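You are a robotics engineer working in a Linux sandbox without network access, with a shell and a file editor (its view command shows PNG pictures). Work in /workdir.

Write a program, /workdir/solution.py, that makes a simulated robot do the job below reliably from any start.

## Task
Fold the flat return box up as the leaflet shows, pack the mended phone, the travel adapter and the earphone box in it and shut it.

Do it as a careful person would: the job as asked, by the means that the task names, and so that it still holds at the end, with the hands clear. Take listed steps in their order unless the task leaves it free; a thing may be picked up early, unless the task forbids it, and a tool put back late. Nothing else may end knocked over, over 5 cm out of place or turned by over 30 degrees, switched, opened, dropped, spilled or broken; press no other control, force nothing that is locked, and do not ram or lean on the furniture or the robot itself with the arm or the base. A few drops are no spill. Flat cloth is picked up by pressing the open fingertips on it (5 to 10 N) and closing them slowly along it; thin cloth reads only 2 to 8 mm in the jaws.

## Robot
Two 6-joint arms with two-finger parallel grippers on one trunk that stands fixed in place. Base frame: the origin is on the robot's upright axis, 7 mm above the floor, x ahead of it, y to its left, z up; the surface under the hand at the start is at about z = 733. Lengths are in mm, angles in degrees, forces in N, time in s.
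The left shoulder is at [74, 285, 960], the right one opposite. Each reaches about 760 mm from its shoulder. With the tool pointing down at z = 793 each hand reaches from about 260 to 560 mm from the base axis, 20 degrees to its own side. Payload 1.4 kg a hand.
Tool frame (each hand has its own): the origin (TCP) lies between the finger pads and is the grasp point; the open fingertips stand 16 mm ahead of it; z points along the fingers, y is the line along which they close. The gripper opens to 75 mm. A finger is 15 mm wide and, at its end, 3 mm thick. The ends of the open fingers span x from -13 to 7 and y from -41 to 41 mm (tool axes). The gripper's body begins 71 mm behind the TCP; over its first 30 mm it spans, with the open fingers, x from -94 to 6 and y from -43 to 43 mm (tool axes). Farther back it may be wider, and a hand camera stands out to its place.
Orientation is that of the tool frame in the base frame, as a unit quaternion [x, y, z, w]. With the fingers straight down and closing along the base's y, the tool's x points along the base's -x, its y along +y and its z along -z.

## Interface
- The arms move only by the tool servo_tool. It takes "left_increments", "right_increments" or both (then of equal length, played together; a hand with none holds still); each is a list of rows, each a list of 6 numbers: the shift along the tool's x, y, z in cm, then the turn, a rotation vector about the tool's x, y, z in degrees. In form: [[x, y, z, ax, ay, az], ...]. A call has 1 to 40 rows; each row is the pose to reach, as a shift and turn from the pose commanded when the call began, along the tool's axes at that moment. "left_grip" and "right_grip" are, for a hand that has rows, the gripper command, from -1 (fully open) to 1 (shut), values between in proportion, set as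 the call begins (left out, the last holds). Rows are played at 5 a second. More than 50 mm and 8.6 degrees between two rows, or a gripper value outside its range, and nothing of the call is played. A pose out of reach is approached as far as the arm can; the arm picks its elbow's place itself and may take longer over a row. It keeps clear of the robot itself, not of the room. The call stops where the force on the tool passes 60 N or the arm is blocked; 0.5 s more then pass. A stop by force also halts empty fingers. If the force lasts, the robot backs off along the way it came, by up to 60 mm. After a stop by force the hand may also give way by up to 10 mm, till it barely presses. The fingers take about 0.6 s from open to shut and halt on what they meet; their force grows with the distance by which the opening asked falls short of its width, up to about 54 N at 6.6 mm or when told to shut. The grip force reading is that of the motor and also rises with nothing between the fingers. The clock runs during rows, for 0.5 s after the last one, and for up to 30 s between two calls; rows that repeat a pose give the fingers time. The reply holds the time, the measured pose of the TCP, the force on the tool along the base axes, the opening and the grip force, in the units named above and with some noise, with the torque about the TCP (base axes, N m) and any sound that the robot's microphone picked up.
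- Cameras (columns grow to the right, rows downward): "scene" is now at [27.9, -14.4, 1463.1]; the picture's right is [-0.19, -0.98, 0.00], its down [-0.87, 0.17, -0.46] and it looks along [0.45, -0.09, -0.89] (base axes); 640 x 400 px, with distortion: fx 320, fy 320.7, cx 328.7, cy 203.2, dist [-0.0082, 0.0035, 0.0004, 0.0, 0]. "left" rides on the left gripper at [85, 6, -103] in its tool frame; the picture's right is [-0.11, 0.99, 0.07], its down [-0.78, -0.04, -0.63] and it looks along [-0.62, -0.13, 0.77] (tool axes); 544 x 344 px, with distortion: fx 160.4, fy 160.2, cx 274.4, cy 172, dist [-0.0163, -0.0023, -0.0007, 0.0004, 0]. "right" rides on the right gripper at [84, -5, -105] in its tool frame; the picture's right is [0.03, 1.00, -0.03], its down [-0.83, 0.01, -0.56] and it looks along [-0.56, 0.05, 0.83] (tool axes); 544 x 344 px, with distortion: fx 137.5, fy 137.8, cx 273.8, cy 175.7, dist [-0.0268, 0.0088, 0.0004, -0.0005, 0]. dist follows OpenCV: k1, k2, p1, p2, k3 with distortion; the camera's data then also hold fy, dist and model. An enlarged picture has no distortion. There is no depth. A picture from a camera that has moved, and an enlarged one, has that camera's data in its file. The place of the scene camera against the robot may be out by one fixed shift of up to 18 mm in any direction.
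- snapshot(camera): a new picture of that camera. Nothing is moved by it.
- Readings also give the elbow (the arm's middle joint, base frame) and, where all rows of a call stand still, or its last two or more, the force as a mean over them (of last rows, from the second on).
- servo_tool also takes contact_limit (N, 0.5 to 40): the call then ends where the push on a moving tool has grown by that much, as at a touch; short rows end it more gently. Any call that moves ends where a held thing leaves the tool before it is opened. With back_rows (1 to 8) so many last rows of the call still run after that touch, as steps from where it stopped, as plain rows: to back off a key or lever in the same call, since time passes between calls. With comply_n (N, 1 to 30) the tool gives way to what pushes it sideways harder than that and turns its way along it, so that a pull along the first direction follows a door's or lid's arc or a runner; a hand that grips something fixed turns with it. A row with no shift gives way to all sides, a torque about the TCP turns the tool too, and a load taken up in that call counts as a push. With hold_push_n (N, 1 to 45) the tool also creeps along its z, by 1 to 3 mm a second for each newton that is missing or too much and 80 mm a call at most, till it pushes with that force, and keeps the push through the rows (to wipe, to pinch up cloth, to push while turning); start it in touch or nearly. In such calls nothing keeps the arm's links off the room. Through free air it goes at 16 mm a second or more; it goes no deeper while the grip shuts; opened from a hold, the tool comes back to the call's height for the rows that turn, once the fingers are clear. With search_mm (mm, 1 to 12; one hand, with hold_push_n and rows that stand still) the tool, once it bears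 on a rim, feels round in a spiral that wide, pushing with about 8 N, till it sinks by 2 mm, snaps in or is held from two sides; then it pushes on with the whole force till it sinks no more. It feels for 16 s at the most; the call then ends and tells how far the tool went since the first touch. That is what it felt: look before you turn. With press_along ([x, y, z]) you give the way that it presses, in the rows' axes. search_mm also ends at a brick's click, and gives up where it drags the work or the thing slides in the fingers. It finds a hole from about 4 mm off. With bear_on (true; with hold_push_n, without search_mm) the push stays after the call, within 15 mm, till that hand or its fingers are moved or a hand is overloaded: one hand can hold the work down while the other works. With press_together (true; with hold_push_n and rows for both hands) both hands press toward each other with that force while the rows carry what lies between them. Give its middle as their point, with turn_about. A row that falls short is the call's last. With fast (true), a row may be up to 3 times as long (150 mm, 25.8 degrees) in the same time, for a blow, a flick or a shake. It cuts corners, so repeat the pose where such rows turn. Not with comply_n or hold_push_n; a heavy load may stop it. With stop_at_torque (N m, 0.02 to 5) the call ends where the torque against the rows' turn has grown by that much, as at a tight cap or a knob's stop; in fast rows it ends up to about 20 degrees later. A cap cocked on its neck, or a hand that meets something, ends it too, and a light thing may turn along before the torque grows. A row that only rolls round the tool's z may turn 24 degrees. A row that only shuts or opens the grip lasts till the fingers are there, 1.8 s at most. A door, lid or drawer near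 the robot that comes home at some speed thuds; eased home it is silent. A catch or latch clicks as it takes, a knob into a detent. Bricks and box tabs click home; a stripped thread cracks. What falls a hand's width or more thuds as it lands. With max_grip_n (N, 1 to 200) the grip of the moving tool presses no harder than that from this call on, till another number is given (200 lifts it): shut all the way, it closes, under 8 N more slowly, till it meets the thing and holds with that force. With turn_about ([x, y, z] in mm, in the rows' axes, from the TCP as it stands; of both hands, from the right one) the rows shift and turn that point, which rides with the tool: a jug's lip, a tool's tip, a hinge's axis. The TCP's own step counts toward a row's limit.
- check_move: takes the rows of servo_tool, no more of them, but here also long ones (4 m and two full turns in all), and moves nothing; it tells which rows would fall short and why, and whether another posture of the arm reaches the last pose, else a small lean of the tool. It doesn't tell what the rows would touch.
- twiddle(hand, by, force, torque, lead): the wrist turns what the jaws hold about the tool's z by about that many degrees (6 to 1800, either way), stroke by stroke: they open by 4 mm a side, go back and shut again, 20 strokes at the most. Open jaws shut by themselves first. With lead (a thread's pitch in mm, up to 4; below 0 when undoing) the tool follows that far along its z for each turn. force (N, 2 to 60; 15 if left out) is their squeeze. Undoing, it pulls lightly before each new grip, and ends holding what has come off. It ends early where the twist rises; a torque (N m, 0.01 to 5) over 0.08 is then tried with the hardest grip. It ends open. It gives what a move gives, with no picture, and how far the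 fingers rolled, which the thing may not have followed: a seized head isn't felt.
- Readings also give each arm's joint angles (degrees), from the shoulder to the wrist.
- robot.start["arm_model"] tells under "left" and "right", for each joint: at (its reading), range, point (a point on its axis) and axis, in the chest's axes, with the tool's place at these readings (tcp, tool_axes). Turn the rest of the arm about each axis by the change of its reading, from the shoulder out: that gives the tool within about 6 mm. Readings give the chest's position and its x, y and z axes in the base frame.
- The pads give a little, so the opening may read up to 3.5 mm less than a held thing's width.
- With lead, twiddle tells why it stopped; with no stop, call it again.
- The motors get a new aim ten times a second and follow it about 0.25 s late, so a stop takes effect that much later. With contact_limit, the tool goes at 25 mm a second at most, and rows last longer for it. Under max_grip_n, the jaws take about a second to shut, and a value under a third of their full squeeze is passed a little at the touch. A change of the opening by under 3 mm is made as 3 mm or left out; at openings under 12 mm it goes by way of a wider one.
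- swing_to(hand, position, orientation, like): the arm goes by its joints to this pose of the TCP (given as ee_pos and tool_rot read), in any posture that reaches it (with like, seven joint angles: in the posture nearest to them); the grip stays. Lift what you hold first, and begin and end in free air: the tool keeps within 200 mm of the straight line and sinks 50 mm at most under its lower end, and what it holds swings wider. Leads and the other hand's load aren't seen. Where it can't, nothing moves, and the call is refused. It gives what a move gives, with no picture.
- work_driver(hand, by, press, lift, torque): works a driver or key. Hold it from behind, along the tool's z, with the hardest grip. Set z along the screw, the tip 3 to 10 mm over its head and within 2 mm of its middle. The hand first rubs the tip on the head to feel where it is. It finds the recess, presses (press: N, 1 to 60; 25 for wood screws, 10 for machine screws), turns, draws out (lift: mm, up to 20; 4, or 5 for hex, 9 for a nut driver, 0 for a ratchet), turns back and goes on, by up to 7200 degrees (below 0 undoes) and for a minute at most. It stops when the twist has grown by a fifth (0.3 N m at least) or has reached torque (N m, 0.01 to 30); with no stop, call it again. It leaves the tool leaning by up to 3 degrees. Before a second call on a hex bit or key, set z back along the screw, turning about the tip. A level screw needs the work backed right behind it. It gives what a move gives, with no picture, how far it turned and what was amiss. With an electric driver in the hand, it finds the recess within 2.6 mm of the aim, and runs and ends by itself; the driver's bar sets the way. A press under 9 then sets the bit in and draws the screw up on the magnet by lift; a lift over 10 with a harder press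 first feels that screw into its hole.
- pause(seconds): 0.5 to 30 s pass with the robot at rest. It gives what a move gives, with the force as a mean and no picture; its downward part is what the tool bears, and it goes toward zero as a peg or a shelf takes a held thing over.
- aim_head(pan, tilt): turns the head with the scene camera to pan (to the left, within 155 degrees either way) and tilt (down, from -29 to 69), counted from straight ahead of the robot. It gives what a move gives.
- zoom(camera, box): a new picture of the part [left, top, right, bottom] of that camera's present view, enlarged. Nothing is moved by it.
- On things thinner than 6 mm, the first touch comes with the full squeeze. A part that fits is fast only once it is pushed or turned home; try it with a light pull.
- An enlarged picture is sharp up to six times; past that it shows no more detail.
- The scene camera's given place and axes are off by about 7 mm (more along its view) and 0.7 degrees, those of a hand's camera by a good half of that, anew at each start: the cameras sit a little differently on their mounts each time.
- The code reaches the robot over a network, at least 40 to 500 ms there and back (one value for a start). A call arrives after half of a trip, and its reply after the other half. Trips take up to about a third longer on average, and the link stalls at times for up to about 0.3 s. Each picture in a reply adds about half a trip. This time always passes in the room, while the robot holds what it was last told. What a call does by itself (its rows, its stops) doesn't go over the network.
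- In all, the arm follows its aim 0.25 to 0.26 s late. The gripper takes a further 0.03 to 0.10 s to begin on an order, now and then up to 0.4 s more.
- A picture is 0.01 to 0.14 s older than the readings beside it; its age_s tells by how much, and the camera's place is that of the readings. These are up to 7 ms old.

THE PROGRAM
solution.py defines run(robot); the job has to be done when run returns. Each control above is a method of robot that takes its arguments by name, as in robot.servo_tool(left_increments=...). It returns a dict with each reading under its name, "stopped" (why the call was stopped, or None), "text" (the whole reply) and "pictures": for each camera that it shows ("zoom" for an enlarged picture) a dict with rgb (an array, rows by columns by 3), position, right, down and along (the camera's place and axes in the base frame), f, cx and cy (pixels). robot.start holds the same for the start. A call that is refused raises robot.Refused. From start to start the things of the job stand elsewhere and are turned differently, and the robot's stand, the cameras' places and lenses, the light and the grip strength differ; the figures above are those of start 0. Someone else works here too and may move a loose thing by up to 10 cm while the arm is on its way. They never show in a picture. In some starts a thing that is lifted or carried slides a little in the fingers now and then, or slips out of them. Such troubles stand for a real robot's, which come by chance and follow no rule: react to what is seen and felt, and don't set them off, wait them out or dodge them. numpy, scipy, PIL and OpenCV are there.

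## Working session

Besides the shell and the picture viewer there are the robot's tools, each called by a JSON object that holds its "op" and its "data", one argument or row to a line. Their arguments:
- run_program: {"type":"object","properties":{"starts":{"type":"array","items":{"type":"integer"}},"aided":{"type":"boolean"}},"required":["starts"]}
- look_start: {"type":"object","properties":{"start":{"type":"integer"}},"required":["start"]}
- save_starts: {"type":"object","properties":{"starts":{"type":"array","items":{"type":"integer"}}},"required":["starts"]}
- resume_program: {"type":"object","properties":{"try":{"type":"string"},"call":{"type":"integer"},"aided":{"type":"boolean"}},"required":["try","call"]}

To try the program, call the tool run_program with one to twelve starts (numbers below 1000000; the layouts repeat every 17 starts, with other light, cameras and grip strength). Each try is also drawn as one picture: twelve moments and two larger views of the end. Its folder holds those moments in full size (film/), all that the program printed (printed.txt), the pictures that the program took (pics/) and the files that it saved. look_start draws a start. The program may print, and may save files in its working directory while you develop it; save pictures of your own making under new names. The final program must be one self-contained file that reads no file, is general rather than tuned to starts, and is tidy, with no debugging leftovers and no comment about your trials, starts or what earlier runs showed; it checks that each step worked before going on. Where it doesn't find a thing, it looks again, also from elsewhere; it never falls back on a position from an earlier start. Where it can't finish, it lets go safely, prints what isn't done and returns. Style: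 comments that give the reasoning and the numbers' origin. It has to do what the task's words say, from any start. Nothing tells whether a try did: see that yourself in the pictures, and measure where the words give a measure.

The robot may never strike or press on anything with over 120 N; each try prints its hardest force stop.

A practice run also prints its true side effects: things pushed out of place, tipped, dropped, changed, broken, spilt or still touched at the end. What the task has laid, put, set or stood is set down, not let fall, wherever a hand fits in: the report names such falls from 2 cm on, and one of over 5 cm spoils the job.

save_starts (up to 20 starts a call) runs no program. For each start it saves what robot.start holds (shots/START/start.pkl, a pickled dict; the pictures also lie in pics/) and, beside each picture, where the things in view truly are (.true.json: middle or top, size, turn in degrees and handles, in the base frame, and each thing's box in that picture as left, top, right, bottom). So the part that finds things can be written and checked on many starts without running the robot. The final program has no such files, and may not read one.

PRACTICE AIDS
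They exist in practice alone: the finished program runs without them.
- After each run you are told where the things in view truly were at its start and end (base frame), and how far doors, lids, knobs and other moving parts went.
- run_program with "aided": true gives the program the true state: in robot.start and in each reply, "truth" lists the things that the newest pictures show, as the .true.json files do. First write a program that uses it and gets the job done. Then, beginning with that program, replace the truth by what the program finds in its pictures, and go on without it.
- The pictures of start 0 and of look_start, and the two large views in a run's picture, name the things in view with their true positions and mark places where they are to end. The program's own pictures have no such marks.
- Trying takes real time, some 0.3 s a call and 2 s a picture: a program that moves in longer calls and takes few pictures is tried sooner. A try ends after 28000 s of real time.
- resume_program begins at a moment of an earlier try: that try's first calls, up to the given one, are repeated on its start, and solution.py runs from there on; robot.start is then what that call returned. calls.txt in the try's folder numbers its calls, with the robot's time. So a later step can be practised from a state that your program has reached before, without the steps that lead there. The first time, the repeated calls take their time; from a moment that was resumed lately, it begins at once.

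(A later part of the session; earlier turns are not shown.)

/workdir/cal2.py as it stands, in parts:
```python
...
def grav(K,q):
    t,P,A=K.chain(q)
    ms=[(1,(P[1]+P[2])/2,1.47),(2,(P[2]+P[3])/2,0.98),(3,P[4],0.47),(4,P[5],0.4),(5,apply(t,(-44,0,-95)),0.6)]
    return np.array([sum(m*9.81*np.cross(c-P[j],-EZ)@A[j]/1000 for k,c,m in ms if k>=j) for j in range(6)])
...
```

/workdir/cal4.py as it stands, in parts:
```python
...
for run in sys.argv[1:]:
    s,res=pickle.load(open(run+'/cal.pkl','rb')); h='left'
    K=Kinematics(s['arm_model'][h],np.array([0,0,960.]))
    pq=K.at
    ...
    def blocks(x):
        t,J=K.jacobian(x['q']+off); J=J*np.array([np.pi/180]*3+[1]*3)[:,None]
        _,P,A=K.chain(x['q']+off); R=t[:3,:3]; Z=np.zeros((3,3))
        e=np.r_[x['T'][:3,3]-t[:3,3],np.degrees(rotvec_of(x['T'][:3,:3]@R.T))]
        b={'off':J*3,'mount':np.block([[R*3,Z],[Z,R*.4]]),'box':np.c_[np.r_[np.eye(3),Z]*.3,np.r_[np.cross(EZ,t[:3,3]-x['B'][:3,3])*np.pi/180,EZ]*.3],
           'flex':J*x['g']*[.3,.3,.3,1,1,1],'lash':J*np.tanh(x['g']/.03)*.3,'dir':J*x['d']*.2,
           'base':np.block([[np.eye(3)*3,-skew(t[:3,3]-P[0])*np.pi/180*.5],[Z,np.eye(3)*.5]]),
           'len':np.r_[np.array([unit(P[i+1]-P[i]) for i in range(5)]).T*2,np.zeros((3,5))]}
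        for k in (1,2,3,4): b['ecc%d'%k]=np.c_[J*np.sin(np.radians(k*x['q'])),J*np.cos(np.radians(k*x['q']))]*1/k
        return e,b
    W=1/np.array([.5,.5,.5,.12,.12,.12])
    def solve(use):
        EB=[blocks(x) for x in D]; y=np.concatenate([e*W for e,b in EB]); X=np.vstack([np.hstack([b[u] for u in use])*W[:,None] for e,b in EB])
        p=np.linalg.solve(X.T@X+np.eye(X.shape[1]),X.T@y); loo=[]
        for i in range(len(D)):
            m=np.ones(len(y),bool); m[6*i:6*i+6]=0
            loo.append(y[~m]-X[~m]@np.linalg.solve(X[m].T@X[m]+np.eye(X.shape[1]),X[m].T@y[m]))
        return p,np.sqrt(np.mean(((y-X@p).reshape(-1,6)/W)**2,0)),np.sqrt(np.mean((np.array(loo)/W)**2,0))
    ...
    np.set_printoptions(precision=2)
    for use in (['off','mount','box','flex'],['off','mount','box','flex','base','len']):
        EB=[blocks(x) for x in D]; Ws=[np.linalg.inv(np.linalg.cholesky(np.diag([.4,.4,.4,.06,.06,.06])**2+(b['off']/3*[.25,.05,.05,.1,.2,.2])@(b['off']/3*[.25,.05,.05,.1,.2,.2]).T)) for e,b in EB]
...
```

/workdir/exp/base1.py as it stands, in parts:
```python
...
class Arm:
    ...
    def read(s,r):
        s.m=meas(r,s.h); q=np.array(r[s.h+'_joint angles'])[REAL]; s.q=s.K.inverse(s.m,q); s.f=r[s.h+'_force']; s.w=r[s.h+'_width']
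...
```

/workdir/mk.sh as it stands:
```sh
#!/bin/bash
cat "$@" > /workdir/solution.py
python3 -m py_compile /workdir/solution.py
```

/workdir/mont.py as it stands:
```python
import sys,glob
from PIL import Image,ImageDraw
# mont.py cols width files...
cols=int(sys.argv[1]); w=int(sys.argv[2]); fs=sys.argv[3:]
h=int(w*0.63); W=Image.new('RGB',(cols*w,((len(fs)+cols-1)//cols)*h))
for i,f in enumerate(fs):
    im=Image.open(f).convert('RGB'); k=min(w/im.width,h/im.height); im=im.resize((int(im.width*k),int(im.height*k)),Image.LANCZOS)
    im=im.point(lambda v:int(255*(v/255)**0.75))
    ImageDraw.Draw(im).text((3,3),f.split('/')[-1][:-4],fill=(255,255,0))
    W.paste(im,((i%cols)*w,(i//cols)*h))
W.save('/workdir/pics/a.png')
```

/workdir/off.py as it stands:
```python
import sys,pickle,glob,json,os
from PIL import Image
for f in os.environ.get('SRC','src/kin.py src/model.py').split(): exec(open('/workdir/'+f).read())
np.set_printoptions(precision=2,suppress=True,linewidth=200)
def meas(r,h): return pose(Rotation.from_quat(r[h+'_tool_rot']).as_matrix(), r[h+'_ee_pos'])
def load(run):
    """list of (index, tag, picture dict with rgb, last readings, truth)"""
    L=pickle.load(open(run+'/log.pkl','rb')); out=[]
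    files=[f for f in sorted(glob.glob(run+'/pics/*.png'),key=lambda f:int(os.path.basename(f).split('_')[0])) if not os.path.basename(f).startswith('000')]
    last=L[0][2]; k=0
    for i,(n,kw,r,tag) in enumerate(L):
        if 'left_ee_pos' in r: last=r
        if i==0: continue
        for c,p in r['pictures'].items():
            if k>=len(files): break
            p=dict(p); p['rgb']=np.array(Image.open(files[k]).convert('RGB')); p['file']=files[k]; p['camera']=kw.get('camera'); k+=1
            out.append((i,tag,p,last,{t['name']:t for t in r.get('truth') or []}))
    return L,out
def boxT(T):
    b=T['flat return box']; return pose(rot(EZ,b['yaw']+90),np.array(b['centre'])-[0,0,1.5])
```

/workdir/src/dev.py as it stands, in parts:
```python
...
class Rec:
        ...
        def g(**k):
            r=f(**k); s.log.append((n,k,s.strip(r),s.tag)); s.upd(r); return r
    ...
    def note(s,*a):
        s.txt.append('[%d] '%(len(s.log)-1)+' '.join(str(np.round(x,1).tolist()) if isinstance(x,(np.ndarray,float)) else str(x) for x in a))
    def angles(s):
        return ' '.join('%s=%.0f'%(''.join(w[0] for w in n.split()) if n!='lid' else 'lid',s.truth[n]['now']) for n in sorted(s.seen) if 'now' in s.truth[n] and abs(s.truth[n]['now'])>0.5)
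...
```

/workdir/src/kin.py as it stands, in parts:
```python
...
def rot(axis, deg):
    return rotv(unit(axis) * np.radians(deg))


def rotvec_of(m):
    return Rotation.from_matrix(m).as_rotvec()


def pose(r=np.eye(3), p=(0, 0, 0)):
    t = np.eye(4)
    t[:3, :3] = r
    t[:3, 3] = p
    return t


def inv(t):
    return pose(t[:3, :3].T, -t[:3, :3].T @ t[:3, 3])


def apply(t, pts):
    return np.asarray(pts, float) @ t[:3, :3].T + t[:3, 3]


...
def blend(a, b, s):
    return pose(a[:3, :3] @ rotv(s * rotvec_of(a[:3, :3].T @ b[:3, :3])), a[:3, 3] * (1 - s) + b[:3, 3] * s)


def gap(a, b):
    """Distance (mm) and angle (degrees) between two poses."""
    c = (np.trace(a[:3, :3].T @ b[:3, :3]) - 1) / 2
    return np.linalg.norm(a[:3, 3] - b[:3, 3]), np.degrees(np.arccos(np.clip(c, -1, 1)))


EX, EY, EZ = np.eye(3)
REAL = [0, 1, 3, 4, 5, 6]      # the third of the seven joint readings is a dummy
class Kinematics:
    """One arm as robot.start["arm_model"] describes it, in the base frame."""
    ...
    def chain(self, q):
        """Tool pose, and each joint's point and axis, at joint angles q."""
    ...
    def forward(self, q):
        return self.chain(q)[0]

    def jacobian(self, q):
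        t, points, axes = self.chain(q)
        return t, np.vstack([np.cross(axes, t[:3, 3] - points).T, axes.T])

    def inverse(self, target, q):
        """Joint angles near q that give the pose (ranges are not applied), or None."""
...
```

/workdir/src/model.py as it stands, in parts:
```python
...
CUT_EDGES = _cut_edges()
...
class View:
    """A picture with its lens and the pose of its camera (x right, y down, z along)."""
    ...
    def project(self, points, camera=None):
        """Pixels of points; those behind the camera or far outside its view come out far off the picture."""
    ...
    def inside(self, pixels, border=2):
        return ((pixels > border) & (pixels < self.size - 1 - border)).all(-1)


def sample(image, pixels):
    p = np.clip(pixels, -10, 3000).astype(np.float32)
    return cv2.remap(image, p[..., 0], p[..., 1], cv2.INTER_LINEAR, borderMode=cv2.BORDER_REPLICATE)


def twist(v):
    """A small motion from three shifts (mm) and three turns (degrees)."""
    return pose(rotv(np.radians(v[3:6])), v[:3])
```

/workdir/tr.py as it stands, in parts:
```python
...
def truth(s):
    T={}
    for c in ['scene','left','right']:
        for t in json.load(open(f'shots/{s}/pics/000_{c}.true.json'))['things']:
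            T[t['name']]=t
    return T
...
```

```bash
cd /workdir; python3 - <<'E'
s=open('cal3.py').read()
s=s.replace("        return e,b","""        b['tw']=np.r_[np.eye(3)*20,Z]; b['tt']=np.r_[R*20,Z]; b['rt']=np.r_[Z,R*3]
        return e,b""").replace("h='left'\n","h='left'; n1=len(res); res+=pickle.load(open('runs/007_start12/cal.pkl','rb'))[1]\n")
s=s[:s.index("    for use in")]+"""    DD=D; D=DD[:n1]
    for use in ('','tw','tt','tw tt','tt rt','tw tt rt','tw tt rt flex dir base len'):
        use=['off','mount','box']+use.split(); p,r,l=solve(use); print('  ',use,r,l); print(off+p[:6]*3,p[6:])
    np.set_printoptions(precision=1)
    for x in DD[n1:]:
        e,b=blocks(x); print(x['q'].astype(int),x['d'].astype(int),e-np.hstack([b[u] for u in use])@p,(x['m']@M-x['given'])[:3,3])
"""
open('cal4.py','w').write(s)
E
python3 cal4.py runs/008*12
```

```text
runs/008_start12 given-vs-last [1.29 0.27]
[ 1.67 -1.26  2.72 -5.73  1.53  3.16]
   ['off', 'mount', 'box'] [0.68 0.73 0.71 0.14 0.11 0.1 ] [0.7  0.76 0.72 0.14 0.11 0.1 ]
[ 1.83 -2.49  4.3  -6.15  1.77  3.48] [ 0.03 -0.75  1.2   0.74  0.02  0.06 -4.6   3.34 -0.28  3.55]
   ['off', 'mount', 'box', 'tw'] [0.43 0.54 0.57 0.14 0.11 0.1 ] [0.46 0.57 0.58 0.14 0.11 0.1 ]
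[ 0.74  0.17  0.96 -5.48  1.76  3.44] [ 0.01 -0.75  1.19  0.73  0.05  0.06 -0.01  0.    0.    0.09 -0.78  0.07  0.17]
   ['off', 'mount', 'box', 'tt'] [0.68 0.73 0.71 0.14 0.11 0.1 ] [0.7  0.76 0.72 0.14 0.11 0.1 ]
[ 1.83 -2.5   4.3  -6.14  1.77  3.45] [ 0.   -0.02  0.03  0.74  0.02 -0.01 -4.6   3.34 -0.28  3.54  0.   -0.11  0.18]
   ['off', 'mount', 'box', 'tw', 'tt'] [0.43 0.54 0.57 0.14 0.11 0.1 ] [0.46 0.57 0.59 0.14 0.11 0.1 ]
[ 0.74  0.16  0.96 -5.46  1.76  3.4 ] [ 0.   -0.02  0.03  0.73  0.05 -0.01 -0.01  0.    0.    0.09 -0.78  0.07  0.17  0.   -0.11  0.18]
   ['off', 'mount', 'box', 'tt', 'rt'] [0.68 0.73 0.71 0.14 0.11 0.1 ] [0.7  0.76 0.72 0.14 0.11 0.1 ]
[ 1.83 -2.49  4.3  -6.13  1.78  3.33] [ 0.   -0.02  0.03  0.01  0.   -0.01 -4.6   3.34 -0.28  3.54  0.   -0.12  0.18  0.1   0.   -0.04]
   ['off', 'mount', 'box', 'tw', 'tt', 'rt'] [0.43 0.54 0.57 0.14 0.11 0.1 ] [0.46 0.57 0.58 0.14 0.11 0.1 ]
[ 0.74  0.16  0.96 -5.46  1.77  3.3 ] [ 0.   -0.02  0.03  0.01  0.   -0.   -0.01  0.    0.    0.09 -0.78  0.07  0.17  0.   -0.12  0.18  0.1   0.01 -0.03]
   ['off', 'mount', 'box', 'tw', 'tt', 'rt', 'flex', 'dir', 'base', 'len'] [0.43 0.47 0.29 0.07 0.06 0.08] [0.47 0.5  0.31 0.07 0.06 0.09]
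[ 0.59  0.2   0.9  -5.8   1.02  3.31] [-0.   -0.02  0.03  0.01  0.   -0.   -0.01  0.    0.01  0.09 -0.77  0.09  0.4  -0.01 -0.12  0.23  0.09  0.01 -0.04  0.    0.14  0.03  0.62  1.37  0.   -0.11 -0.03 -0.05 -0.07 -0.16 -0.04 -0.12  0.01
  0.06  0.4  -1.54  0.06  0.03 -0.39  0.1   0.95  1.15]
[30 40 70 54 74 22] [-1  1 -1  1 -1 -1] [ 1.   1.3  0.2 -0.2  0.   0. ] [ 0.1 -0.1 -0.3]
[38 41 92 31 73 96] [ 1  1  1 -1 -1  1] [ 1.4  0.6  0.4 -0.5  0.   0. ] [-0.4 -0.4 -0. ]
[ 44  11 123  15  82 -20] [ 1 -1  1 -1  1 -1] [ 0.9  0.5 -0.4 -0.2 -0.1  0. ] [ 0.1 -0.1 -0.4]
[24 39 87 31 92  0] [-1  1 -1  1  1  1] [ 0.2 -1.1  0.5 -0.3 -0.1 -0.4] [ 0.3  0.1 -0.3]
[40 37 97 28 69 97] [ 1 -1  1 -1 -1  1] [ 1.2  0.6 -0.4 -0.3  0.1 -0.1] [ 0.3 -0.4 -0.3]
[ 59  45  85  47 120 -12] [ 1  1 -1  1  1 -1] [ 0.5 -0.  -0.8  0.4 -0.   0.1] [-0.5  0.2 -0.1]
[  9  34  97  42  41 -44] [-1 -1  1 -1 -1 -1] [ 0.1 -1.1  1.2 -0.5 -0.1 -0.3] [-1.1  0.5 -0.4]
[ 34  59  39  66  54 -19] [ 1  1 -1  1  1  1] [ 9.4  4.  -3.3 -0.6  0.7 -0.1] [ 0.  -0.3 -0.7]
[ 45  33  89  62 102  14] [ 1 -1  1 -1  1  1] [ 0.3 -0.9 -0.5  0.1  0.1  0.1] [-0.3  0.1 -0.2]
[ 27  32 104  37  54   0] [-1 -1  1 -1 -1 -1] [ 0.2 -1.8  0.4 -0.3  0.1 -0.2] [-0.1  0.  -0.2]
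[27 47 72 51 87 30] [ 1  1 -1  1  1  1] [ 0.4  1.   0.7 -0.2  0.1  0. ] [-0.8 -0.  -0.3]
[ 35  32  90  40 111  97] [ 1 -1  1 -1  1  1] [-0.3 -1.4  0.6  0.3  0.3  0.2] [-0.  -0.3 -0.3]
[32 37 82 31 63 27] [-1  1 -1 -1 -1 -1] [-0.1 -1.   0.  -0.2 -0.2 -0.1] [-0.3  0.  -0.1]
[32 42 69 60 74 22] [-1  1 -1  1  1 -1] [-1.8 -1.1  0.4 -0.1  0.1 -0.2] [-0.1 -0.2 -0.2]
[25 40 96  4 65 16] [-1 -1  1 -1 -1 -1] [ 0.3 -1.4  0.9 -0.3 -0.3 -0.4] [-0.4 -0.3 -0.2]
[ 34  23 124   5  61  70] [ 1 -1  1  1 -1  1] [ 1.2 -0.1 -0.8 -0.2 -0.1 -0.1] [-0.3 -0.4  0.1]
[15 29 97 53 65 67] [-1  1 -1  1  1 -1] [-0.2 -0.5  1.  -0.4  0.2 -0.1] [-0.1 -0.4  0.1]
[ 46  44  62  58 107  14] [ 1  1 -1  1  1 -1] [ 0.5  1.5  0.2 -0.   0.1  0.2] [-0.2 -0.1 -0.2]
[ 43  23 110  18  71  86] [-1 -1  1 -1 -1  1] [ 1.7  0.8 -0.9 -0.2 -0.1 -0. ] [ 0.1 -0.3 -0.2]
[35 29 97 35 86 11] [-1  1 -1  1  1 -1] [-0.8 -1.6  0.4 -0.   0.  -0.3] [-0.3 -0.2 -0.2]
[ 36  39  71  66 107  45] [ 1  1 -1  1  1  1] [-0.6  0.9  0.3 -0.1  0.2  0.1] [-0.1 -0.2 -0.4]
[33 57 54 72 56 59] [-1  1 -1  1 -1  1] [ 1.6  0.6 -0.5 -0.5  0.3 -0. ] [-0.2 -0.  -0.2]
[21 37 92 36 88 34] [-1 -1  1 -1  1 -1] [-0.8 -1.2  0.8 -0.2  0.1 -0.1] [-0.2 -0.  -0.1]
[11 61 42 76 76 79] [-1  1 -1  1 -1  1] [ 7.1  1.  -4.9 -0.2  0.6 -0.1] [ 0.  -0.4 -0.2]
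[ 35  33  87  43 112  83] [ 1 -1  1 -1  1  1] [-0.4 -1.1  1.   0.3  0.3  0.2] [-0.1  0.   0.4]
[36 51 58 58 73 79] [ 1  1 -1  1 -1 -1] [ 0.6  2.1  0.6 -0.4  0.2  0.1] [-0.1 -0.7 -0.1]
```

```bash
cd /workdir; cat > an1.py <<'E'
from off import *
exec(open('cal2.py').read().split('for run in')[0].split('least_squares\n')[1])
for run in sys.argv[1:]:
  L=pickle.load(open(run+'/log.pkl','rb'))
  s=L[0][2]; h='left'
  K=Kinematics(s['arm_model'][h],np.array([0,0,960.])); pq=K.at; D=[]
  for i,(n,k,r,tag) in enumerate(L[:62]):
    if 'cmd' in k:
        q=np.array(r[h+'_joint angles'])[REAL]; qc=K.inverse(k['cmd'][h],q)
        D.append((q-pq,qc-q,grav(K,q),(q-pq)/len(k.get(h+'_increments')))); pq=q
  D=np.array(D); print(run)
  for j in range(6):
    m=abs(D[:,0,j])>3; d=D[m,:,j]; s_=np.sign(d[:,0])
    X=np.c_[s_,s_*(abs(d[:,2])-abs(d[:,2]).mean()),d[:,2]-d[:,2].mean(),np.ones(len(d)),d[:,3]]
    p=np.linalg.solve(X.T@X+1e-3*np.eye(5),X.T@d[:,1]); X0=X[:,[0,3]]; p0=np.linalg.lstsq(X0,d[:,1])[0]
    print('  ',j+1,p,'res %.2f'%(d[:,1]-X@p).std(),p0,'res0 %.2f g %.1f+-%.1f'%((d[:,1]-X0@p0).std(),d[:,2].mean(),d[:,2].std()))
E
python3 an1.py runs/007*
```

```text
runs/007_start12
   1 [0.24 0.   0.   0.01 0.03] res 0.22 [0.27 0.01] res0 0.22 g 0.0+-0.0
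   2 [ 0.39  0.3   0.1  -0.25  0.51] res 0.86 [1.01 0.05] res0 1.04 g 9.9+-1.7
   3 [-0.24  0.62 -1.   -0.09  0.38] res 0.63 [ 0.63 -0.22] res0 0.85 g 5.0+-0.3
   4 [-0.29  0.14  0.6   0.    0.41] res 0.71 [0.32 0.  ] res0 0.88 g 0.5+-0.3
   5 [ 0.57  1.28 -0.4  -0.13  0.07] res 0.19 [ 0.73 -0.2 ] res0 0.26 g 0.1+-0.2
   6 [ 0.56 -0.12 -0.08 -0.08  0.04] res 0.21 [ 0.65 -0.07] res0 0.21 g 0.0+-0.0
runs/007_start4
   1 [ 0.19  0.    0.    0.04 -0.01] res 0.13 [0.18 0.05] res0 0.13 g 0.0+-0.0
   2 [ 0.8   0.16 -0.27 -0.23  0.5 ] res 0.69 [ 1.13 -0.13] res0 0.85 g 9.9+-1.8
   3 [ 0.86 -0.14  0.01 -0.38  0.02] res 0.29 [ 0.89 -0.36] res0 0.29 g 5.0+-0.4
   4 [0.62 0.16 0.27 0.16 0.11] res 0.46 [0.77 0.12] res0 0.48 g 0.7+-0.4
   5 [ 0.54  1.37  0.03 -0.08  0.08] res 0.24 [ 0.67 -0.14] res0 0.29 g 0.1+-0.2
   6 [ 0.66 -0.03 -0.01 -0.    0.06] res 0.16 [ 0.78 -0.01] res0 0.18 g -0.0+-0.0
runs/007_start9
   1 [ 0.29  0.    0.   -0.06 -0.04] res 0.09 [ 0.26 -0.06] res0 0.10 g 0.0+-0.0
   2 [ 0.82  0.24 -0.03 -0.37  0.26] res 0.96 [ 1.01 -0.08] res0 1.06 g 10.0+-2.0
   3 [ 0.31  0.23 -0.21 -0.18  0.28] res 0.92 [ 0.82 -0.14] res0 1.01 g 5.0+-0.5
   4 [0.24 0.76 0.31 0.27 0.38] res 0.45 [0.82 0.04] res0 0.62 g 0.7+-0.4
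   5 [ 0.18 -0.4  -1.88 -0.2   0.06] res 0.33 [ 0.47 -0.18] res0 0.43 g 0.1+-0.2
   6 [ 0.5   0.07 -0.07 -0.01  0.06] res 0.16 [0.7  0.01] res0 0.18 g -0.0+-0.0
```

```bash
cd /workdir; cat > src/arm.py <<'E'


# ---------------------------------------------------------------- arms
DOWN = np.diag([-1.0, 1.0, -1.0])            # fingers straight down, closing along y
TIP = np.array([0.0, 0.0, 16.0])             # the fingertips in the tool frame
OPEN = 75.0
# The joints act as springs (N m per radian): a lead of J^T F / stiffness gives the force F within a fifth.
STIFFNESS = np.array([80, 80, 80, 10, 10, 10.0])
# Degrees by which a joint trails its aim through friction; first guess, refined from each free move.
FRICTION = np.array([0.3, 1.15, 0.9, 0.7, 0.55, 0.55])
# Expected size of the reading's errors: joint zeros (degrees), place of the arm's foot (mm), camera mount
# (mm, degrees) and sag (degrees per N m).
ERROR_SIZE = np.r_[[1, 1, 1, 4, 3, 3], [15] * 3, [3] * 3, [0.4] * 3, [0.01, 0.15, 0.15, 0.7, 1, 0.1]]
ERROR_MEAN = np.r_[np.zeros(15), [0, 0.06, 0.05, 0.5, 0.9, 0]]


class Failed(Exception):
    """A step that could not be done."""


class Arm:
    """One arm: maps true poses to the motors' readings, and keeps track of what it was told."""

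    def __init__(self, name, start):
        self.name = name
        self.sign = 1 if name == "left" else -1
        self.kin = Kinematics(start["arm_model"][name], np.array(start["chest position"]))
        self.errors = ERROR_MEAN.copy()
        self.sightings = []
        self.read(start)
        self.mount = inv(self.reading) @ View(start["pictures"][name]).given
        self.commanded = self.reading
        self.q_goal = self.q.copy()
        self.slide = np.zeros(6)             # -1..1: the way each joint last moved
        self.push = np.zeros(3)              # force that the fingertips are asked to exert
        self.trim = np.zeros(6)
        self.lag_sums = np.tile(np.diag([3.0, 6.0]), (6, 1, 1)), np.c_[3.0 * FRICTION, np.zeros(6)]

    def read(self, reply):
        self.reading = pose(Rotation.from_quat(reply[self.name + "_tool_rot"]).as_matrix(), reply[self.name + "_ee_pos"])
        q = np.array(reply[self.name + "_joint angles"], float)[REAL]
        # The angles are rounded to 0.1 degrees; the position reading is finer.
        t, j = self.kin.jacobian(q)
        j = np.radians(j[:3])
        self.q = q + j.T @ np.linalg.solve(j @ j.T + 3 * np.eye(3), self.reading[:3, 3] - t[:3, 3])
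        self.force = np.array(reply[self.name + "_force"], float)
        self.width = float(reply[self.name + "_width"])

    def gravity(self, q):
        """Rough torque of the arm's own weight on each joint (N m); only its shape matters."""
        t, p, a = self.kin.chain(q)
        centres = np.array([p[0], (p[1] + p[2]) / 2, (p[2] + p[3]) / 2, p[4], p[5], apply(t, (-44, 0, -95))])
        mass = np.array([0, 1.5, 1.0, 0.45, 0.4, 0.6])
        moment = np.cumsum((centres * mass[:, None])[::-1], 0)[::-1] - p * np.cumsum(mass[::-1])[::-1, None]
        return 0.00981 * (moment[:, 0] * a[:, 1] - moment[:, 1] * a[:, 0])

    def true_pose(self, q, errors=None, load=None):
        e = self.errors if errors is None else errors
        t = self.kin.forward(q + e[:6] + e[15:] * (self.gravity(q) if load is None else load))
        t[:3, 3] += e[6:9]
        return t

    def solve(self, target, near=None):
        """Motor angles that truly put the tool at the target, or None."""
        near = self.q_goal if near is None else near
        q = self.kin.inverse(pose(target[:3, :3], target[:3, 3] - self.errors[6:9]), near + self.errors[:6])
        return None if q is None else q - self.errors[:6] - self.errors[15:] * self.gravity(q - self.errors[:6])

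    def margin(self, q):
        """Degrees to the nearest joint stop, by the reading or in truth."""
        return -90.0 if q is None else min(self.kin.margin(q), self.kin.margin(q + self.errors[:6]))

    @property
    def now(self):
        return self.true_pose(self.q)

    @property
    def goal(self):
        return self.true_pose(self.q_goal)

    def camera(self, q):
        return self.true_pose(q) @ self.mount @ twist(self.errors[9:15])

    def lag(self):
        """Per joint: degrees lost to friction, and a constant lag."""
        return np.linalg.solve(self.lag_sums[0], self.lag_sums[1][..., None])[..., 0].T

    def friction_scale(self, q):
        """The shoulder's friction grows with its load, by about 8 percent per N m."""
        scale = np.ones(6)
        scale[1] = 1 + 0.08 * (abs(self.gravity(q)[1]) - 10)
        return scale

    def aim(self, q, push):
        """Take q as the next goal; returns the pose to command so that the arm gets there despite friction."""
        self.slide = np.clip(self.slide + (q - self.q_goal) / 0.15, -1, 1)
        self.q_goal, self.push = q, push
        t, j = self.kin.jacobian(q)
        torque = (j[:3].T @ push + j[3:].T @ np.cross(t[:3, :3] @ TIP, push)) / 1000
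        friction, constant = self.lag()
        self.q_aim = q + friction * self.friction_scale(q) * self.slide + constant + self.trim \
            + np.degrees(torque / STIFFNESS)
        self.q_aim = np.clip(self.q_aim, self.kin.range[:, 0] + 0.7, self.kin.range[:, 1] - 0.7)
        return self.kin.forward(self.q_aim)

    def learn_friction(self, moved):
        """After a move through free air, what the joints still lack is their friction."""
        x = np.c_[self.slide * self.friction_scale(self.q), np.ones(6)]
        use = moved & (np.abs(self.q - self.q_goal) < 1.2)
        self.lag_sums[0][use] += (x[:, :, None] * x[:, None, :])[use]
        self.lag_sums[1][use] += (x * (self.q_aim - self.q)[:, None])[use]

    def calibrate(self):
        """Fit the errors to all sightings (motor angles, true camera pose, its covariance)."""
        loads = [self.gravity(s[0]) for s in self.sightings]
        # The joints' play (about 0.7 mm, 0.15 degrees at the camera) adds to each picture's own uncertainty.
        play = np.diag([0.7] * 3 + [0.15] * 3) ** 2
        white = [np.linalg.inv(np.linalg.cholesky(s[2] + play)) for s in self.sightings]

        def residuals(z):
            e = ERROR_MEAN + z * ERROR_SIZE
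            mount = self.mount @ twist(e[9:15])
            d = [inv(s[1]) @ self.true_pose(s[0], e, g) @ mount for s, g in zip(self.sightings, loads)]
            return np.array([w @ np.r_[t[:3, 3], np.degrees(cv2.Rodrigues(t[:3, :3])[0].ravel())] for w, t in zip(white, d)])

        z = (self.errors - ERROR_MEAN) / ERROR_SIZE
        for turn in range(5):
            r = residuals(z)
            weight = np.repeat(1 / (1 + (r ** 2).sum(1) / (1e6 if turn < 2 else 30)), 6)
            j = np.stack([(residuals(z + 0.01 * e) - r).ravel() / 0.01 for e in np.eye(len(z))], 1)
            z = z - np.linalg.solve(j.T @ (j * weight[:, None]) + np.eye(len(z)), j.T @ (weight * r.ravel()) + z)
        self.errors = ERROR_MEAN + z * ERROR_SIZE
        return np.sqrt((residuals(z) ** 2).mean(1))


class Rig:
    """Both arms and the cameras."""

    def __init__(self, robot):
        self.robot = robot
        self.left, self.right = Arm("left", robot.start), Arm("right", robot.start)
        self.arms = (self.left, self.right)
        self.heard = ""

    def other(self, arm):
        return self.right if arm is self.left else self.left

    def take(self, reply):
        for arm in self.arms:
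            arm.read(reply)
        self.heard += " ".join(line for line in reply["text"].splitlines() if "sound" in line or "hear" in line)

    def play(self, aims, grips=None, **options):
        """Send one commanded pose per row for each arm named."""
        count = max(len(rows) for rows in aims.values())
        for first in range(0, count, 40):
            call = dict(options)
            for arm, rows in aims.items():
                rows = (rows + rows[-1:] * count)[first:min(first + 40, count)]
                steps = [inv(arm.commanded) @ t for t in rows]
                call[arm.name + "_increments"] = [np.r_[t[:3, 3] / 10, np.degrees(rotvec_of(t[:3, :3]))].tolist() for t in steps]
                if grips and arm in grips:
                    call[arm.name + "_grip"] = float(np.clip(1 - 2 * grips[arm] / OPEN, -1, 1))
                if any(d > 48 or a > 8.3 for d, a in map(gap, [arm.commanded] + rows, rows)):
                    call["fast"] = True      # friction leads that change sign can lengthen a row
                arm.commanded = rows[-1]
            reply = self.robot.servo_tool(**call)
            self.take(reply)
            if reply["stopped"] or any("out of reach" in key for key in reply):
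                self.robot.note("STOP", reply["stopped"], [reply[k] for k in reply if "out of reach" in k])  # DEV
                for arm in aims:
                    arm.commanded, arm.q_goal, arm.push = arm.reading, arm.q.copy(), np.zeros(3)
                return False
        return True

    def move(self, paths, speed=110.0, push=None, grip=None, dwell=0, free=False, **options):
        """Move arms through true poses at so many mm/s. paths, push and grip are dicts by arm.

        push is one force, or one for each pose of the path; it stays until another is given.
        """
        aims, moved = {}, {}
        for arm, path in paths.items():
            path = [path] if isinstance(path, np.ndarray) else list(path)
            forces = np.broadcast_to(np.asarray((push or {}).get(arm, arm.push), float), (len(path), 3))
            rows, a, fa, q = [], arm.goal, arm.push, arm.q_goal
            for b, fb in zip(path, forces):
                distance, angle = gap(a, b)
                n = max(1, int(np.ceil(max(distance / (speed / 5), angle / 5, np.linalg.norm(fb - fa) / 4) - 0.01)))
                for s in np.arange(1, n + 1) / n:
                    q = arm.solve(blend(a, b, s), q)
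                    if arm.kin.margin(q) < 0:
                        raise Failed(f"the {arm.name} arm cannot reach a pose")
                    rows.append((q, fa + (fb - fa) * s))
                a, fa = b, fb
            aims[arm] = rows
        for arm, rows in aims.items():
            track = np.array([arm.q_goal] + [r[0] for r in rows])
            arm.trim = np.where(np.abs(track - track[0]).max(0) > 2, 0, arm.trim)
            last = track[-1] - track[max(0, len(track) - 4)]
            moved[arm] = (np.abs(last) > 1) & ((track[-1] - track[-2]) * np.sign(last) > 0.2)
            aims[arm] = [arm.aim(*r) for r in rows + rows[-1:] * dwell]
        done = self.play(aims, grip, **options)
        if done and free and dwell:
            for arm in aims:
                arm.learn_friction(moved[arm])
        return done

    def settle(self, arm, within=1.5):
        """In free air: nudge the joints that rest off their goal."""
        for _ in range(3):
            if np.linalg.norm(apply(arm.now, TIP) - apply(arm.goal, TIP)) < within:
                return
            lack = arm.q_goal - arm.q
            off = np.abs(lack) > np.array([0.1, 0.1, 0.12, 0.25, 0.25, 0.5])
            same = off & (np.sign(lack) == arm.slide)
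            arm.trim = np.where(same, np.clip(arm.trim + lack, -1, 1), np.where(off, 0, arm.trim))
            arm.slide = np.where(off, np.sign(lack), arm.slide)
            # A joint at rest holds half as much again as a sliding one: one row of extra lead breaks it loose.
            kick = 0.5 * FRICTION * arm.slide * off
            last = arm.aim(arm.q_goal, arm.push)
            self.play({arm: [arm.kin.forward(arm.q_aim + kick), last, last]})

    def hand_view(self, arm, box=None):
        """A picture of the hand's camera, placed by the calibrated arm."""
        if box is None:
            view = View(self.robot.snapshot(camera=arm.name)["pictures"][arm.name])
        else:
            view = View(self.robot.zoom(camera=arm.name, box=box)["pictures"]["zoom"])
        q = arm.kin.inverse(view.given @ inv(arm.mount), arm.q)
        view.q = arm.q if q is None else q
        view.pose = arm.camera(view.q)
        return view
E
cat > exp/base2.py <<'E'

ALL=np.vstack(list(CUT_EDGES.values()))
def flat_edges(v,cam,rng):
    P=ALL[:,:3].copy(); N=ALL[:,3:]
    facing=((cam[:3,3]-P)*N).sum(1)>0
    P[:,2]=np.where(facing,1.9,3)
    u=v.project(P,cam); t=v.project(P+np.cross(EZ,N),cam)-u; n=np.c_[t[:,1],-t[:,0]]; n/=np.linalg.norm(n,axis=1)[:,None]+1e-9
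    n*=np.sign(((v.project(P+N,cam)-u)*n).sum(1))[:,None]
    s=np.arange(-rng-3,rng+3.01,.5)
    pr=sample(v.rgb,u[:,None]+s[None,:,None]*n[:,None])
    f=pr[...,0]-pr[...,2]; g=f[:,:-4]-f[:,4:]; sg=s[2:-2]
    sc=g*np.exp(-.5*(sg/rng)**2); sc[:,:4]=0; sc[:,-4:]=0
    k=np.clip(sc.argmax(1),4,len(sg)-5); I=np.arange(len(k))
    w=np.clip(g[I[:,None],k[:,None]+np.arange(-4,5)]-.2*g[I,k][:,None],0,None)
    d=sg[k]+(w*np.arange(-4,5)*.5).sum(1)/(w.sum(1)+1e-9)
    out=pr[I,k+2+5]; ins=pr[I,k+2-5]
    ok=v.inside(u+d[:,None]*n,4)&v.inside(u,2)&(g[I,k]>12)&(out[:,2]>ins[:,2]*1.05)
    return P[ok],(u+d[:,None]*n)[ok],n[ok]
def flat_fit(v,cam,coarse):
    if coarse:
        f=cv2.GaussianBlur(v.rgb[...,0]-v.rgb[...,2],(0,0),2.5); best=(-1e9,)
        for roll in (-6,-3,0,3,6):
            c=cam@twist(np.array([0,0,0,0,0,roll]))
            for ax in np.arange(-14,14.1,1.4):
                for ay in np.arange(-11.2,11.3,1.4):
                    cc=c@twist(np.array([0,0,0,ax,ay,0])); u=v.project(np.stack([ALL[::2,:3]-8*ALL[::2,3:],ALL[::2,:3]+8*ALL[::2,3:]]),cc)
                    x=sample(f,u); sc=((x[0]-x[1])*v.inside(u).all(0)).sum()
                    if sc>best[0]: best=(sc,cc)
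        cam=best[1]
    for rng in (10,8,5,3,2,2):
        P,u,n=flat_edges(v,cam,rng)
        for it in range(3):
            res=lambda x:((v.project(P,cam@twist(x))-u)*n).sum(1)
            r=res(np.zeros(6)); J=np.stack([(res(e*.01)-r)/.01 for e in np.eye(6)],1)
            w=1/(1+(r/(rng*.25))**2); H=J.T@(J*w[:,None])
            cam=cam@twist(-np.linalg.solve(H+np.eye(6)*rng*rng*.01,J.T@(w*r)))
    return cam,np.linalg.inv(H+1e-6*np.eye(6))*.25,(len(r),round(float(np.median(abs(r))),2))
def boxT(robot):
    b=robot.truth['box']; return pose(rot(EZ,b['yaw']+90),np.array(b['centre'])-[0,0,1.5])
def tip(B,R,p,t=(0,0,16)):
    return B@pose(R,np.array(p,float)-R@np.array(t,float))
PARK={'left':pose(DOWN,(290,330,900)),'right':pose(DOWN,(270,-380,900))}
def calib(G,B):
    B0=pose(np.eye(3),B[:3,3])
    G.move({a:PARK[a.name] for a in G.arms},grip={a:0 for a in G.arms})
    for a in G.arms:
        s=a.sign
        for k,(p,tx,ty,roll) in enumerate([((-20,20,90),0,0,0),((-30,110,70),35,0,0),((-70,60,70),10,-25,60),((20,30,70),10,10,-70),((-40,-50,70),20,-10,20),((60,100,80),-5,5,-30),((-110,20,60),0,-20,0)]):
            t=tip(B0,rot(EX,-s*tx)@rot(EY,ty)@rot(EZ,-s*roll)@DOWN,np.array(p)*[1,s,1])
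            if a.margin(a.solve(t))<4: continue
            G.move({a:t},dwell=2,free=True); v=G.hand_view(a)
            cam,cov,ql=flat_fit(v,inv(B)@v.pose,k<2); a.sightings.append((v.q,B@cam,cov)); r=a.calibrate()
        G.robot.note(a.name,r,a.errors,a.lag())
        G.move({a:PARK[a.name]},dwell=2,free=True)
def show(G,a,tag=''):
    R=G.robot; b=R.truth['box']; Bi=inv(boxT(R)); p=apply(a.now,TIP)
    R.note(tag,a.name[0],'tip',apply(Bi,p),'e',Bi[:3,:3]@(p-apply(a.goal,TIP)),'F',Bi[:3,:3]@a.force,'w%.0f'%a.width,R.angles(),' '.join(str(int(v)) for v in b['centre']+[b['yaw'],b['tilt']]),G.heard); G.heard=''
def zoom_at(G,P,half):
    v=G.scene0; u,w_=v.project(np.array(P)); w=half*v.f[0]/((np.asarray(P)-v.pose[:3,3])@v.pose[:3,2]); h=w*0.625
    return G.robot.zoom(camera='scene',box=[int(max(0,u-w)),int(max(0,w_-h)),int(min(640,u+w)),int(min(400,w_+h))])['pictures']['zoom']
import base64,zlib
def checkpoint(G,name):
    G.take(G.robot.pause(seconds=0.5))
    st={'arms':[{k:(v if k!='kin' else v.__dict__) for k,v in a.__dict__.items()} for a in G.arms],'scene0':{k:v for k,v in G.scene0.__dict__.items() if k!='rgb'},'truth':G.robot.truth}
    open('ck_%s.txt'%name,'w').write('\nSTATE=%r\n'%base64.b64encode(zlib.compress(pickle.dumps(st)))); G.robot.note('CHECKPOINT',name)
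def begin(robot):
    if 'STATE' not in globals():
        G=Rig(robot); G.scene0=View(robot.start['pictures']['scene']); calib(G,boxT(robot)); robot.snapshot(camera='scene'); checkpoint(G,'cal'); return G
    st=pickle.loads(zlib.decompress(base64.b64decode(STATE)))
    def mk(c,d):
        o=c.__new__(c); o.__dict__.update(d); return o
    arms=[mk(Arm,{**d,'kin':mk(Kinematics,d['kin'])}) for d in st['arms']]
    robot.truth={**st['truth'],**robot.truth}
    return mk(Rig,dict(robot=robot,left=arms[0],right=arms[1],arms=tuple(arms),heard='',scene0=mk(View,st['scene0'])))
E
cat > exp/e4.py <<'E'

def main(robot):
    G=begin(robot); B=boxT(robot); L,R=G.arms
    RR=rot(EX,30)@DOWN
    def pic(): robot.zoom(camera='left',box=[220,120,330,190])
    G.move({R:tip(B,RR,(0,-20,40)),L:tip(B,rot(EX,-20)@DOWN,(0,148,90))},dwell=1)
    G.move({R:tip(B,RR,(0,-20,1))},speed=40); show(G,R)
    G.move({R:R.now},push={R:(0,0,-25)},dwell=1);show(G,R)
    for tilt,F in ((10,8),(25,8),(45,6),(45,14),(60,8)):
        RL=rot(EX,-tilt)@DOWN
        G.move({L:tip(B,RL,(0,147,30))},push={L:(0,0,0)})
        G.move({L:tip(B,RL,(0,147,-3))},speed=40,dwell=1,push={L:(0,0,-1)});show(G,L,(tilt,F))
        pic()
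        for i in range(2):
            G.move({L:pose(np.eye(3),(0,-2,0))@L.now},push={L:(0,-3,-1.5)},dwell=2);show(G,L)
        G.move({L:L.goal},push={L:(0,-F,-1.5)},dwell=2);show(G,L)
        pic()
        for i in range(7):
            G.move({L:pose(np.eye(3),(0,0,3))@L.goal});show(G,L)
            if L.force[1]<1: break
        pic()
        if robot.truth['left side']['now']>5: break
E
./mk.sh src/kin.py src/model.py src/arm.py src/dev.py exp/base2.py exp/e4.py
```

```text
(no output)
```

{"op": "run_program", "data": {
  "starts": [4],
  "aided": true
}}

```text
start 4: the program ran to its end; ended at 148 s after 88 calls; force stops 0; side effects: pb box is still touched; pb box left side is still touched; picture: runs/009_start4/film.png
truly, at the start (base frame, mm): flat return box middle [418.0, -38.0, 739.0], turned -88.0 degrees; mended phone middle [517.0, 209.0, 746.0], turned -16.0 degrees; flat return box inside top [419.0, -38.0, 741.0], turned -88.0 degrees; travel adapter middle [469.0, -274.0, 749.0], turned 77.0 degrees; earphone box middle [380.0, -263.0, 748.0], turned -22.0 degrees; flat return box left front ear middle [316.0, 74.0, 739.0], turned to -0.0 degrees (shut 90.0, open 0.0); flat return box inner wall middle [266.0, -43.0, 739.0], turned to -0.0 degrees (shut 90.0, open 0.0); flat return box right front ear middle [324.0, -157.0, 739.0], turned to -0.0 degrees (shut 90.0, open 0.0); flat return box wall top middle [294.0, -42.0, 739.0], turned to -0.0 degrees (shut 90.0, open 0.0); flat return box front wall middle [322.0, -41.0, 739.0], turned to -0.0 degrees (shut 90.0, open 0.0); flat return box right side middle [422.0, -154.0, 739.0], turned to 0.0 degrees (shut 90.0, open 0.0); flat return box left side middle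 [414.0, 78.0, 739.0], turned to 0.0 degrees (shut 90.0, open 0.0); flat return box right back ear middle [518.0, -151.0, 739.0], turned to 0.0 degrees (shut 90.0, open 0.0); blue charging lead middle [332.0, 285.0, 740.0]; narrow blue plug middle [436.0, 229.0, 742.0], turned -76.0 degrees; flat return box left back ear middle [509.0, 81.0, 739.0], turned to 0.0 degrees (shut 90.0, open 0.0)
truly, at the end (base frame, mm): flat return box middle [419.0, -44.0, 739.0], turned -88.0 degrees; mended phone middle [517.0, 209.0, 746.0], turned -16.0 degrees; flat return box inside top [421.0, -44.0, 741.0], turned -88.0 degrees; travel adapter middle [469.0, -274.0, 749.0], turned 77.0 degrees; earphone box middle [380.0, -263.0, 748.0], turned -22.0 degrees; flat return box left side middle [415.0, 70.0, 748.0], turned to 21.1 degrees (shut 90.0, open 0.0); flat return box right side middle [423.0, -160.0, 739.0], turned to 0.0 degrees (shut 90.0, open 0.0); flat return box front wall middle [323.0, -48.0, 739.0], turned to 0.1 degrees (shut 90.0, open 0.0); flat return box left front ear middle [318.0, 67.0, 748.0], turned to 0.0 degrees (shut 90.0, open 0.0); flat return box back wall middle [515.0, -41.0, 739.0], turned to 0.0 degrees (shut 90.0, open 0.0); flat return box left back ear middle [511.0, 73.0, 748.0], turned to 0.0 degrees (shut 90.0, open 0.0); flat return box wall top middle [295.0, -48.0, 739.0], turned to -0.0 degrees (shut 90.0, open 0.0); flat return box right front ear middle [325.0, -164.0, 739.0], turned to 0.0 degrees (shut 90.0, open 0.0); narrow blue plug middle [436.0, 229.0, 742.0], turned -76.0 degrees; flat return box right back ear middle [519.0, -157.0, 739.0], turned to 0.0 degrees (shut 90.0, open 0.0); flat return box inner wall middle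 [267.0, -49.0, 739.0], turned to -0.0 degrees (shut 90.0, open 0.0)
truly, parts that move: flat return box left front ear turns from 90 (shut) to 0 (open) degrees: -0 at the start, -0 to -0 on the way, 0 at the end; flat return box inner wall turns from 90 (shut) to 0 (open) degrees: -0 at the start, -0 to -0 on the way, -0 at the end; flat return box right front ear turns from 90 (shut) to 0 (open) degrees: -0 at the start, -0 to -0 on the way, 0 at the end; flat return box wall top turns from 90 (shut) to 0 (open) degrees: -0 at the start, -0 to -0 on the way, -0 at the end; flat return box front wall turns from 90 (shut) to 0 (open) degrees: -0 at the start, -0 to 0.1 on the way, 0.1 at the end; flat return box right side turns from 90 (shut) to 0 (open) degrees: 0 at the start, 0 to 0 on the way, 0 at the end; flat return box left side turns from 90 (shut) to 0 (open) degrees: 0 at the start, 0 to 21.1 on the way, 21.1 at the end; flat return box right back ear turns from 90 (shut) to 0 (open) degrees: 0 at the start, 0 to 0 on the way, 0 at the end
```

```bash
cd /workdir; d=$(ls -d runs/*|tail -1); cat $d/notes.txt; python3 mont.py 3 360 $d/pics/*zoom.png
```

```text
[13] left [1.4, 0.7, 1.0, 1.6, 0.7, 1.1] [-1.7, 0.1, 1.2, -7.5, -3.6, -1.5, -19.0, -0.9, 11.3, -0.2, 0.0, -5.3, 0.2, -0.0, 0.0, 0.0, 0.1, 0.0, 0.6, 0.5, 0.0] [[0.2, 1.3, 0.9, 0.7, 0.7, 0.7], [-0.0, -0.1, -0.1, 0.0, -0.1, 0.0]]
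[28] right [0.5, 0.6, 0.5, 0.4, 0.9, 0.9, 0.4] [-0.0, -0.5, 0.2, -1.2, 0.7, -1.3, -0.5, 2.9, -1.1, -0.6, -0.8, 1.2, -0.5, -0.3, -0.3, 0.0, 0.0, 0.1, 0.6, 0.2, -0.0] [[0.3, 1.3, 0.9, 0.6, 0.7, 0.5], [0.0, -0.0, -0.2, 0.1, -0.0, -0.0]]
[31] CHECKPOINT cal
[33]  r tip [-2.9, -20.2, 2.9] e [-2.9, -0.2, 1.9] F [-0.8, -0.3, 2.7] w0  418 -38 739 -88 0 
[34]  r tip [-3.7, -23.1, -1.0] e [-0.7, -2.8, -3.9] F [1.2, 0.2, 21.6] w0  418 -38 739 -88 0 
[36] (10, 8) l tip [-3.0, 149.9, -3.2] e [-2.9, 2.9, -0.2] F [-0.1, 1.5, 7.0] w0  418 -38 739 -88 0 
[38]  l tip [-3.3, 148.9, -3.0] e [-0.2, 0.9, 0.2] F [0.3, 4.5, 5.1] w0  418 -38 739 -88 0 
[39]  l tip [-3.4, 148.5, -3.0] e [0.1, 1.6, 0.1] F [-0.0, 4.5, 4.2] w0  418 -38 739 -88 0 
[40]  l tip [-4.7, 141.1, -2.1] e [-1.2, -5.8, 0.9] F [-0.6, 7.5, 3.8] w0  418 -38 739 -88 0 
[42]  l tip [-4.4, 140.8, -1.9] e [-0.8, -6.2, -1.9] F [-0.7, 6.8, -1.4] w0  418 -38 739 -88 0 
[43]  l tip [-4.4, 140.8, -1.2] e [-0.7, -6.2, -4.2] F [0.2, 6.9, -1.8] w0 ls=1 418 -38 739 -88 0 
[44]  l tip [-4.1, 140.4, 0.9] e [-0.3, -6.7, -5.1] F [-0.1, 6.7, -2.2] w0 ls=4 418 -38 739 -88 0 
[45]  l tip [-4.4, 140.3, 2.9] e [-0.5, -6.9, -6.1] F [-0.4, 5.7, -2.6] w0 ls=6 418 -38 739 -88 0 
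[46]  l tip [-4.0, 139.9, 4.7] e [-0.0, -7.2, -7.3] F [-1.0, 6.8, -1.9] w0 ls=8 418 -38 739 -88 0 
[47]  l tip [-4.1, 139.7, 7.3] e [0.0, -7.5, -7.7] F [0.6, 5.4, -3.0] w0 ls=11 418 -38 739 -88 0 
[48]  l tip [0.3, 105.1, 29.3] e [4.5, -42.1, 11.3] F [0.1, 0.2, -0.3] w0  418 -38 739 -88 0 
[51] (25, 8) l tip [-3.3, 147.9, -2.2] e [-3.2, 0.8, 0.8] F [-0.6, 0.0, 3.8] w0  418 -38 739 -88 0 
[53]  l tip [-5.5, 142.9, -1.6] e [-2.0, -3.0, 0.7] F [-0.0, 2.7, 0.9] w0  418 -38 739 -88 0 
[54]  l tip [-6.1, 142.6, -1.8] e [-0.4, 1.7, -0.2] F [0.9, 3.9, 1.6] w0  418 -38 739 -88 0 
[55]  l tip [-6.9, 141.3, -1.4] e [-1.1, 0.3, 0.2] F [0.2, 8.2, 2.6] w0  418 -38 739 -88 0 
[57]  l tip [-6.7, 140.9, -1.3] e [-0.8, -0.1, -2.8] F [1.6, 7.9, -1.3] w0  418 -38 739 -88 0 
[58]  l tip [-6.6, 140.9, -0.9] e [-0.6, -0.1, -5.3] F [2.3, 7.2, -1.4] w0  418 -38 739 -88 0 
[59]  l tip [-6.4, 140.7, 0.9] e [-0.4, -0.3, -6.5] F [2.2, 7.8, -1.8] w0 ls=3 418 -38 739 -88 0 
[60]  l tip [-13.8, 108.9, 20.1] e [-7.6, -32.2, 9.7] F [0.4, -1.6, -0.7] w0 ls=1 418 -38 739 -88 0 
[63] (45, 6) l tip [0.2, 147.7, -1.6] e [0.3, 0.7, 1.4] F [-2.3, 1.5, 2.3] w0 ls=1 418 -38 739 -88 0 
[65]  l tip [-2.3, 142.4, -1.5] e [-2.3, -3.3, 0.1] F [-2.1, 1.5, 2.5] w0 ls=1 418 -38 739 -88 0 
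[66]  l tip [-2.5, 142.2, -1.3] e [-0.1, 1.7, 0.2] F [-2.1, 4.3, 1.4] w0 ls=1 418 -38 739 -88 0 
[67]  l tip [-2.7, 141.7, -1.0] e [-0.2, 1.2, 0.5] F [-1.3, 6.0, 1.3] w0 ls=1 418 -38 739 -88 0 
[69]  l tip [-2.7, 141.5, -1.0] e [-0.2, 1.0, -2.4] F [1.0, 5.7, -0.3] w0 ls=1 418 -38 739 -88 0 
[70]  l tip [-2.4, 141.2, 0.5] e [0.2, 0.7, -3.9] F [2.8, 6.2, -1.1] w0 ls=2 418 -38 739 -88 0 
[71]  l tip [-9.8, 123.5, 13.5] e [-7.0, -17.0, 6.1] F [2.2, 1.2, -1.0] w0 ls=1 418 -38 739 -88 0 
[72]  l tip [-10.0, 123.1, 15.1] e [-7.2, -17.5, 4.7] F [1.9, -0.6, -0.6] w0 ls=1 418 -38 739 -88 0 
[75] (45, 14) l tip [-0.3, 147.9, -1.9] e [-0.2, 0.9, 1.1] F [-2.6, 0.6, 5.0] w0 ls=1 418 -38 739 -88 0 
[77]  l tip [-1.5, 142.4, -1.3] e [-1.1, -3.6, 0.6] F [-0.4, 1.4, 0.4] w0 ls=1 418 -38 739 -88 0 
[78]  l tip [-1.8, 142.1, -1.2] e [-0.1, 1.7, 0.1] F [-0.3, 4.1, 0.4] w0 ls=1 418 -38 739 -88 0 
[79]  l tip [-3.7, 140.5, 0.7] e [-1.1, -5.9, 2.1] F [0.9, 10.8, -0.6] w0 ls=1 419 -44 739 -88 0 
[81]  l tip [-3.9, 140.7, 0.6] e [-1.2, -5.8, -1.0] F [1.8, 11.4, -0.1] w0 ls=1 419 -44 739 -88 0 
[82]  l tip [-3.9, 140.5, 1.9] e [-1.2, -6.0, -2.7] F [2.5, 10.9, -1.2] w0 ls=2 419 -44 739 -88 0 
[83]  l tip [-3.8, 140.1, 4.7] e [-1.0, -6.4, -2.9] F [1.8, 10.1, -1.9] w0 ls=5 419 -44 739 -88 0 
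[84]  l tip [-3.7, 139.9, 7.5] e [-0.9, -6.7, -3.0] F [1.8, 8.9, -2.4] w0 ls=8 419 -44 739 -88 0 
[85]  l tip [-3.7, 139.0, 11.3] e [-0.7, -7.5, -2.3] F [2.5, 10.7, -2.5] w0 ls=13 419 -44 739 -88 0 
[86]  l tip [-3.7, 138.5, 13.0] e [-0.6, -8.1, -3.6] F [2.8, 9.0, -2.5] w0 ls=15 419 -44 739 -88 0 
[87]  l tip [-3.7, 137.2, 16.8] e [-0.6, -9.4, -2.8] F [1.6, 9.2, -2.1] w0 ls=20 419 -44 739 -88 0 
```

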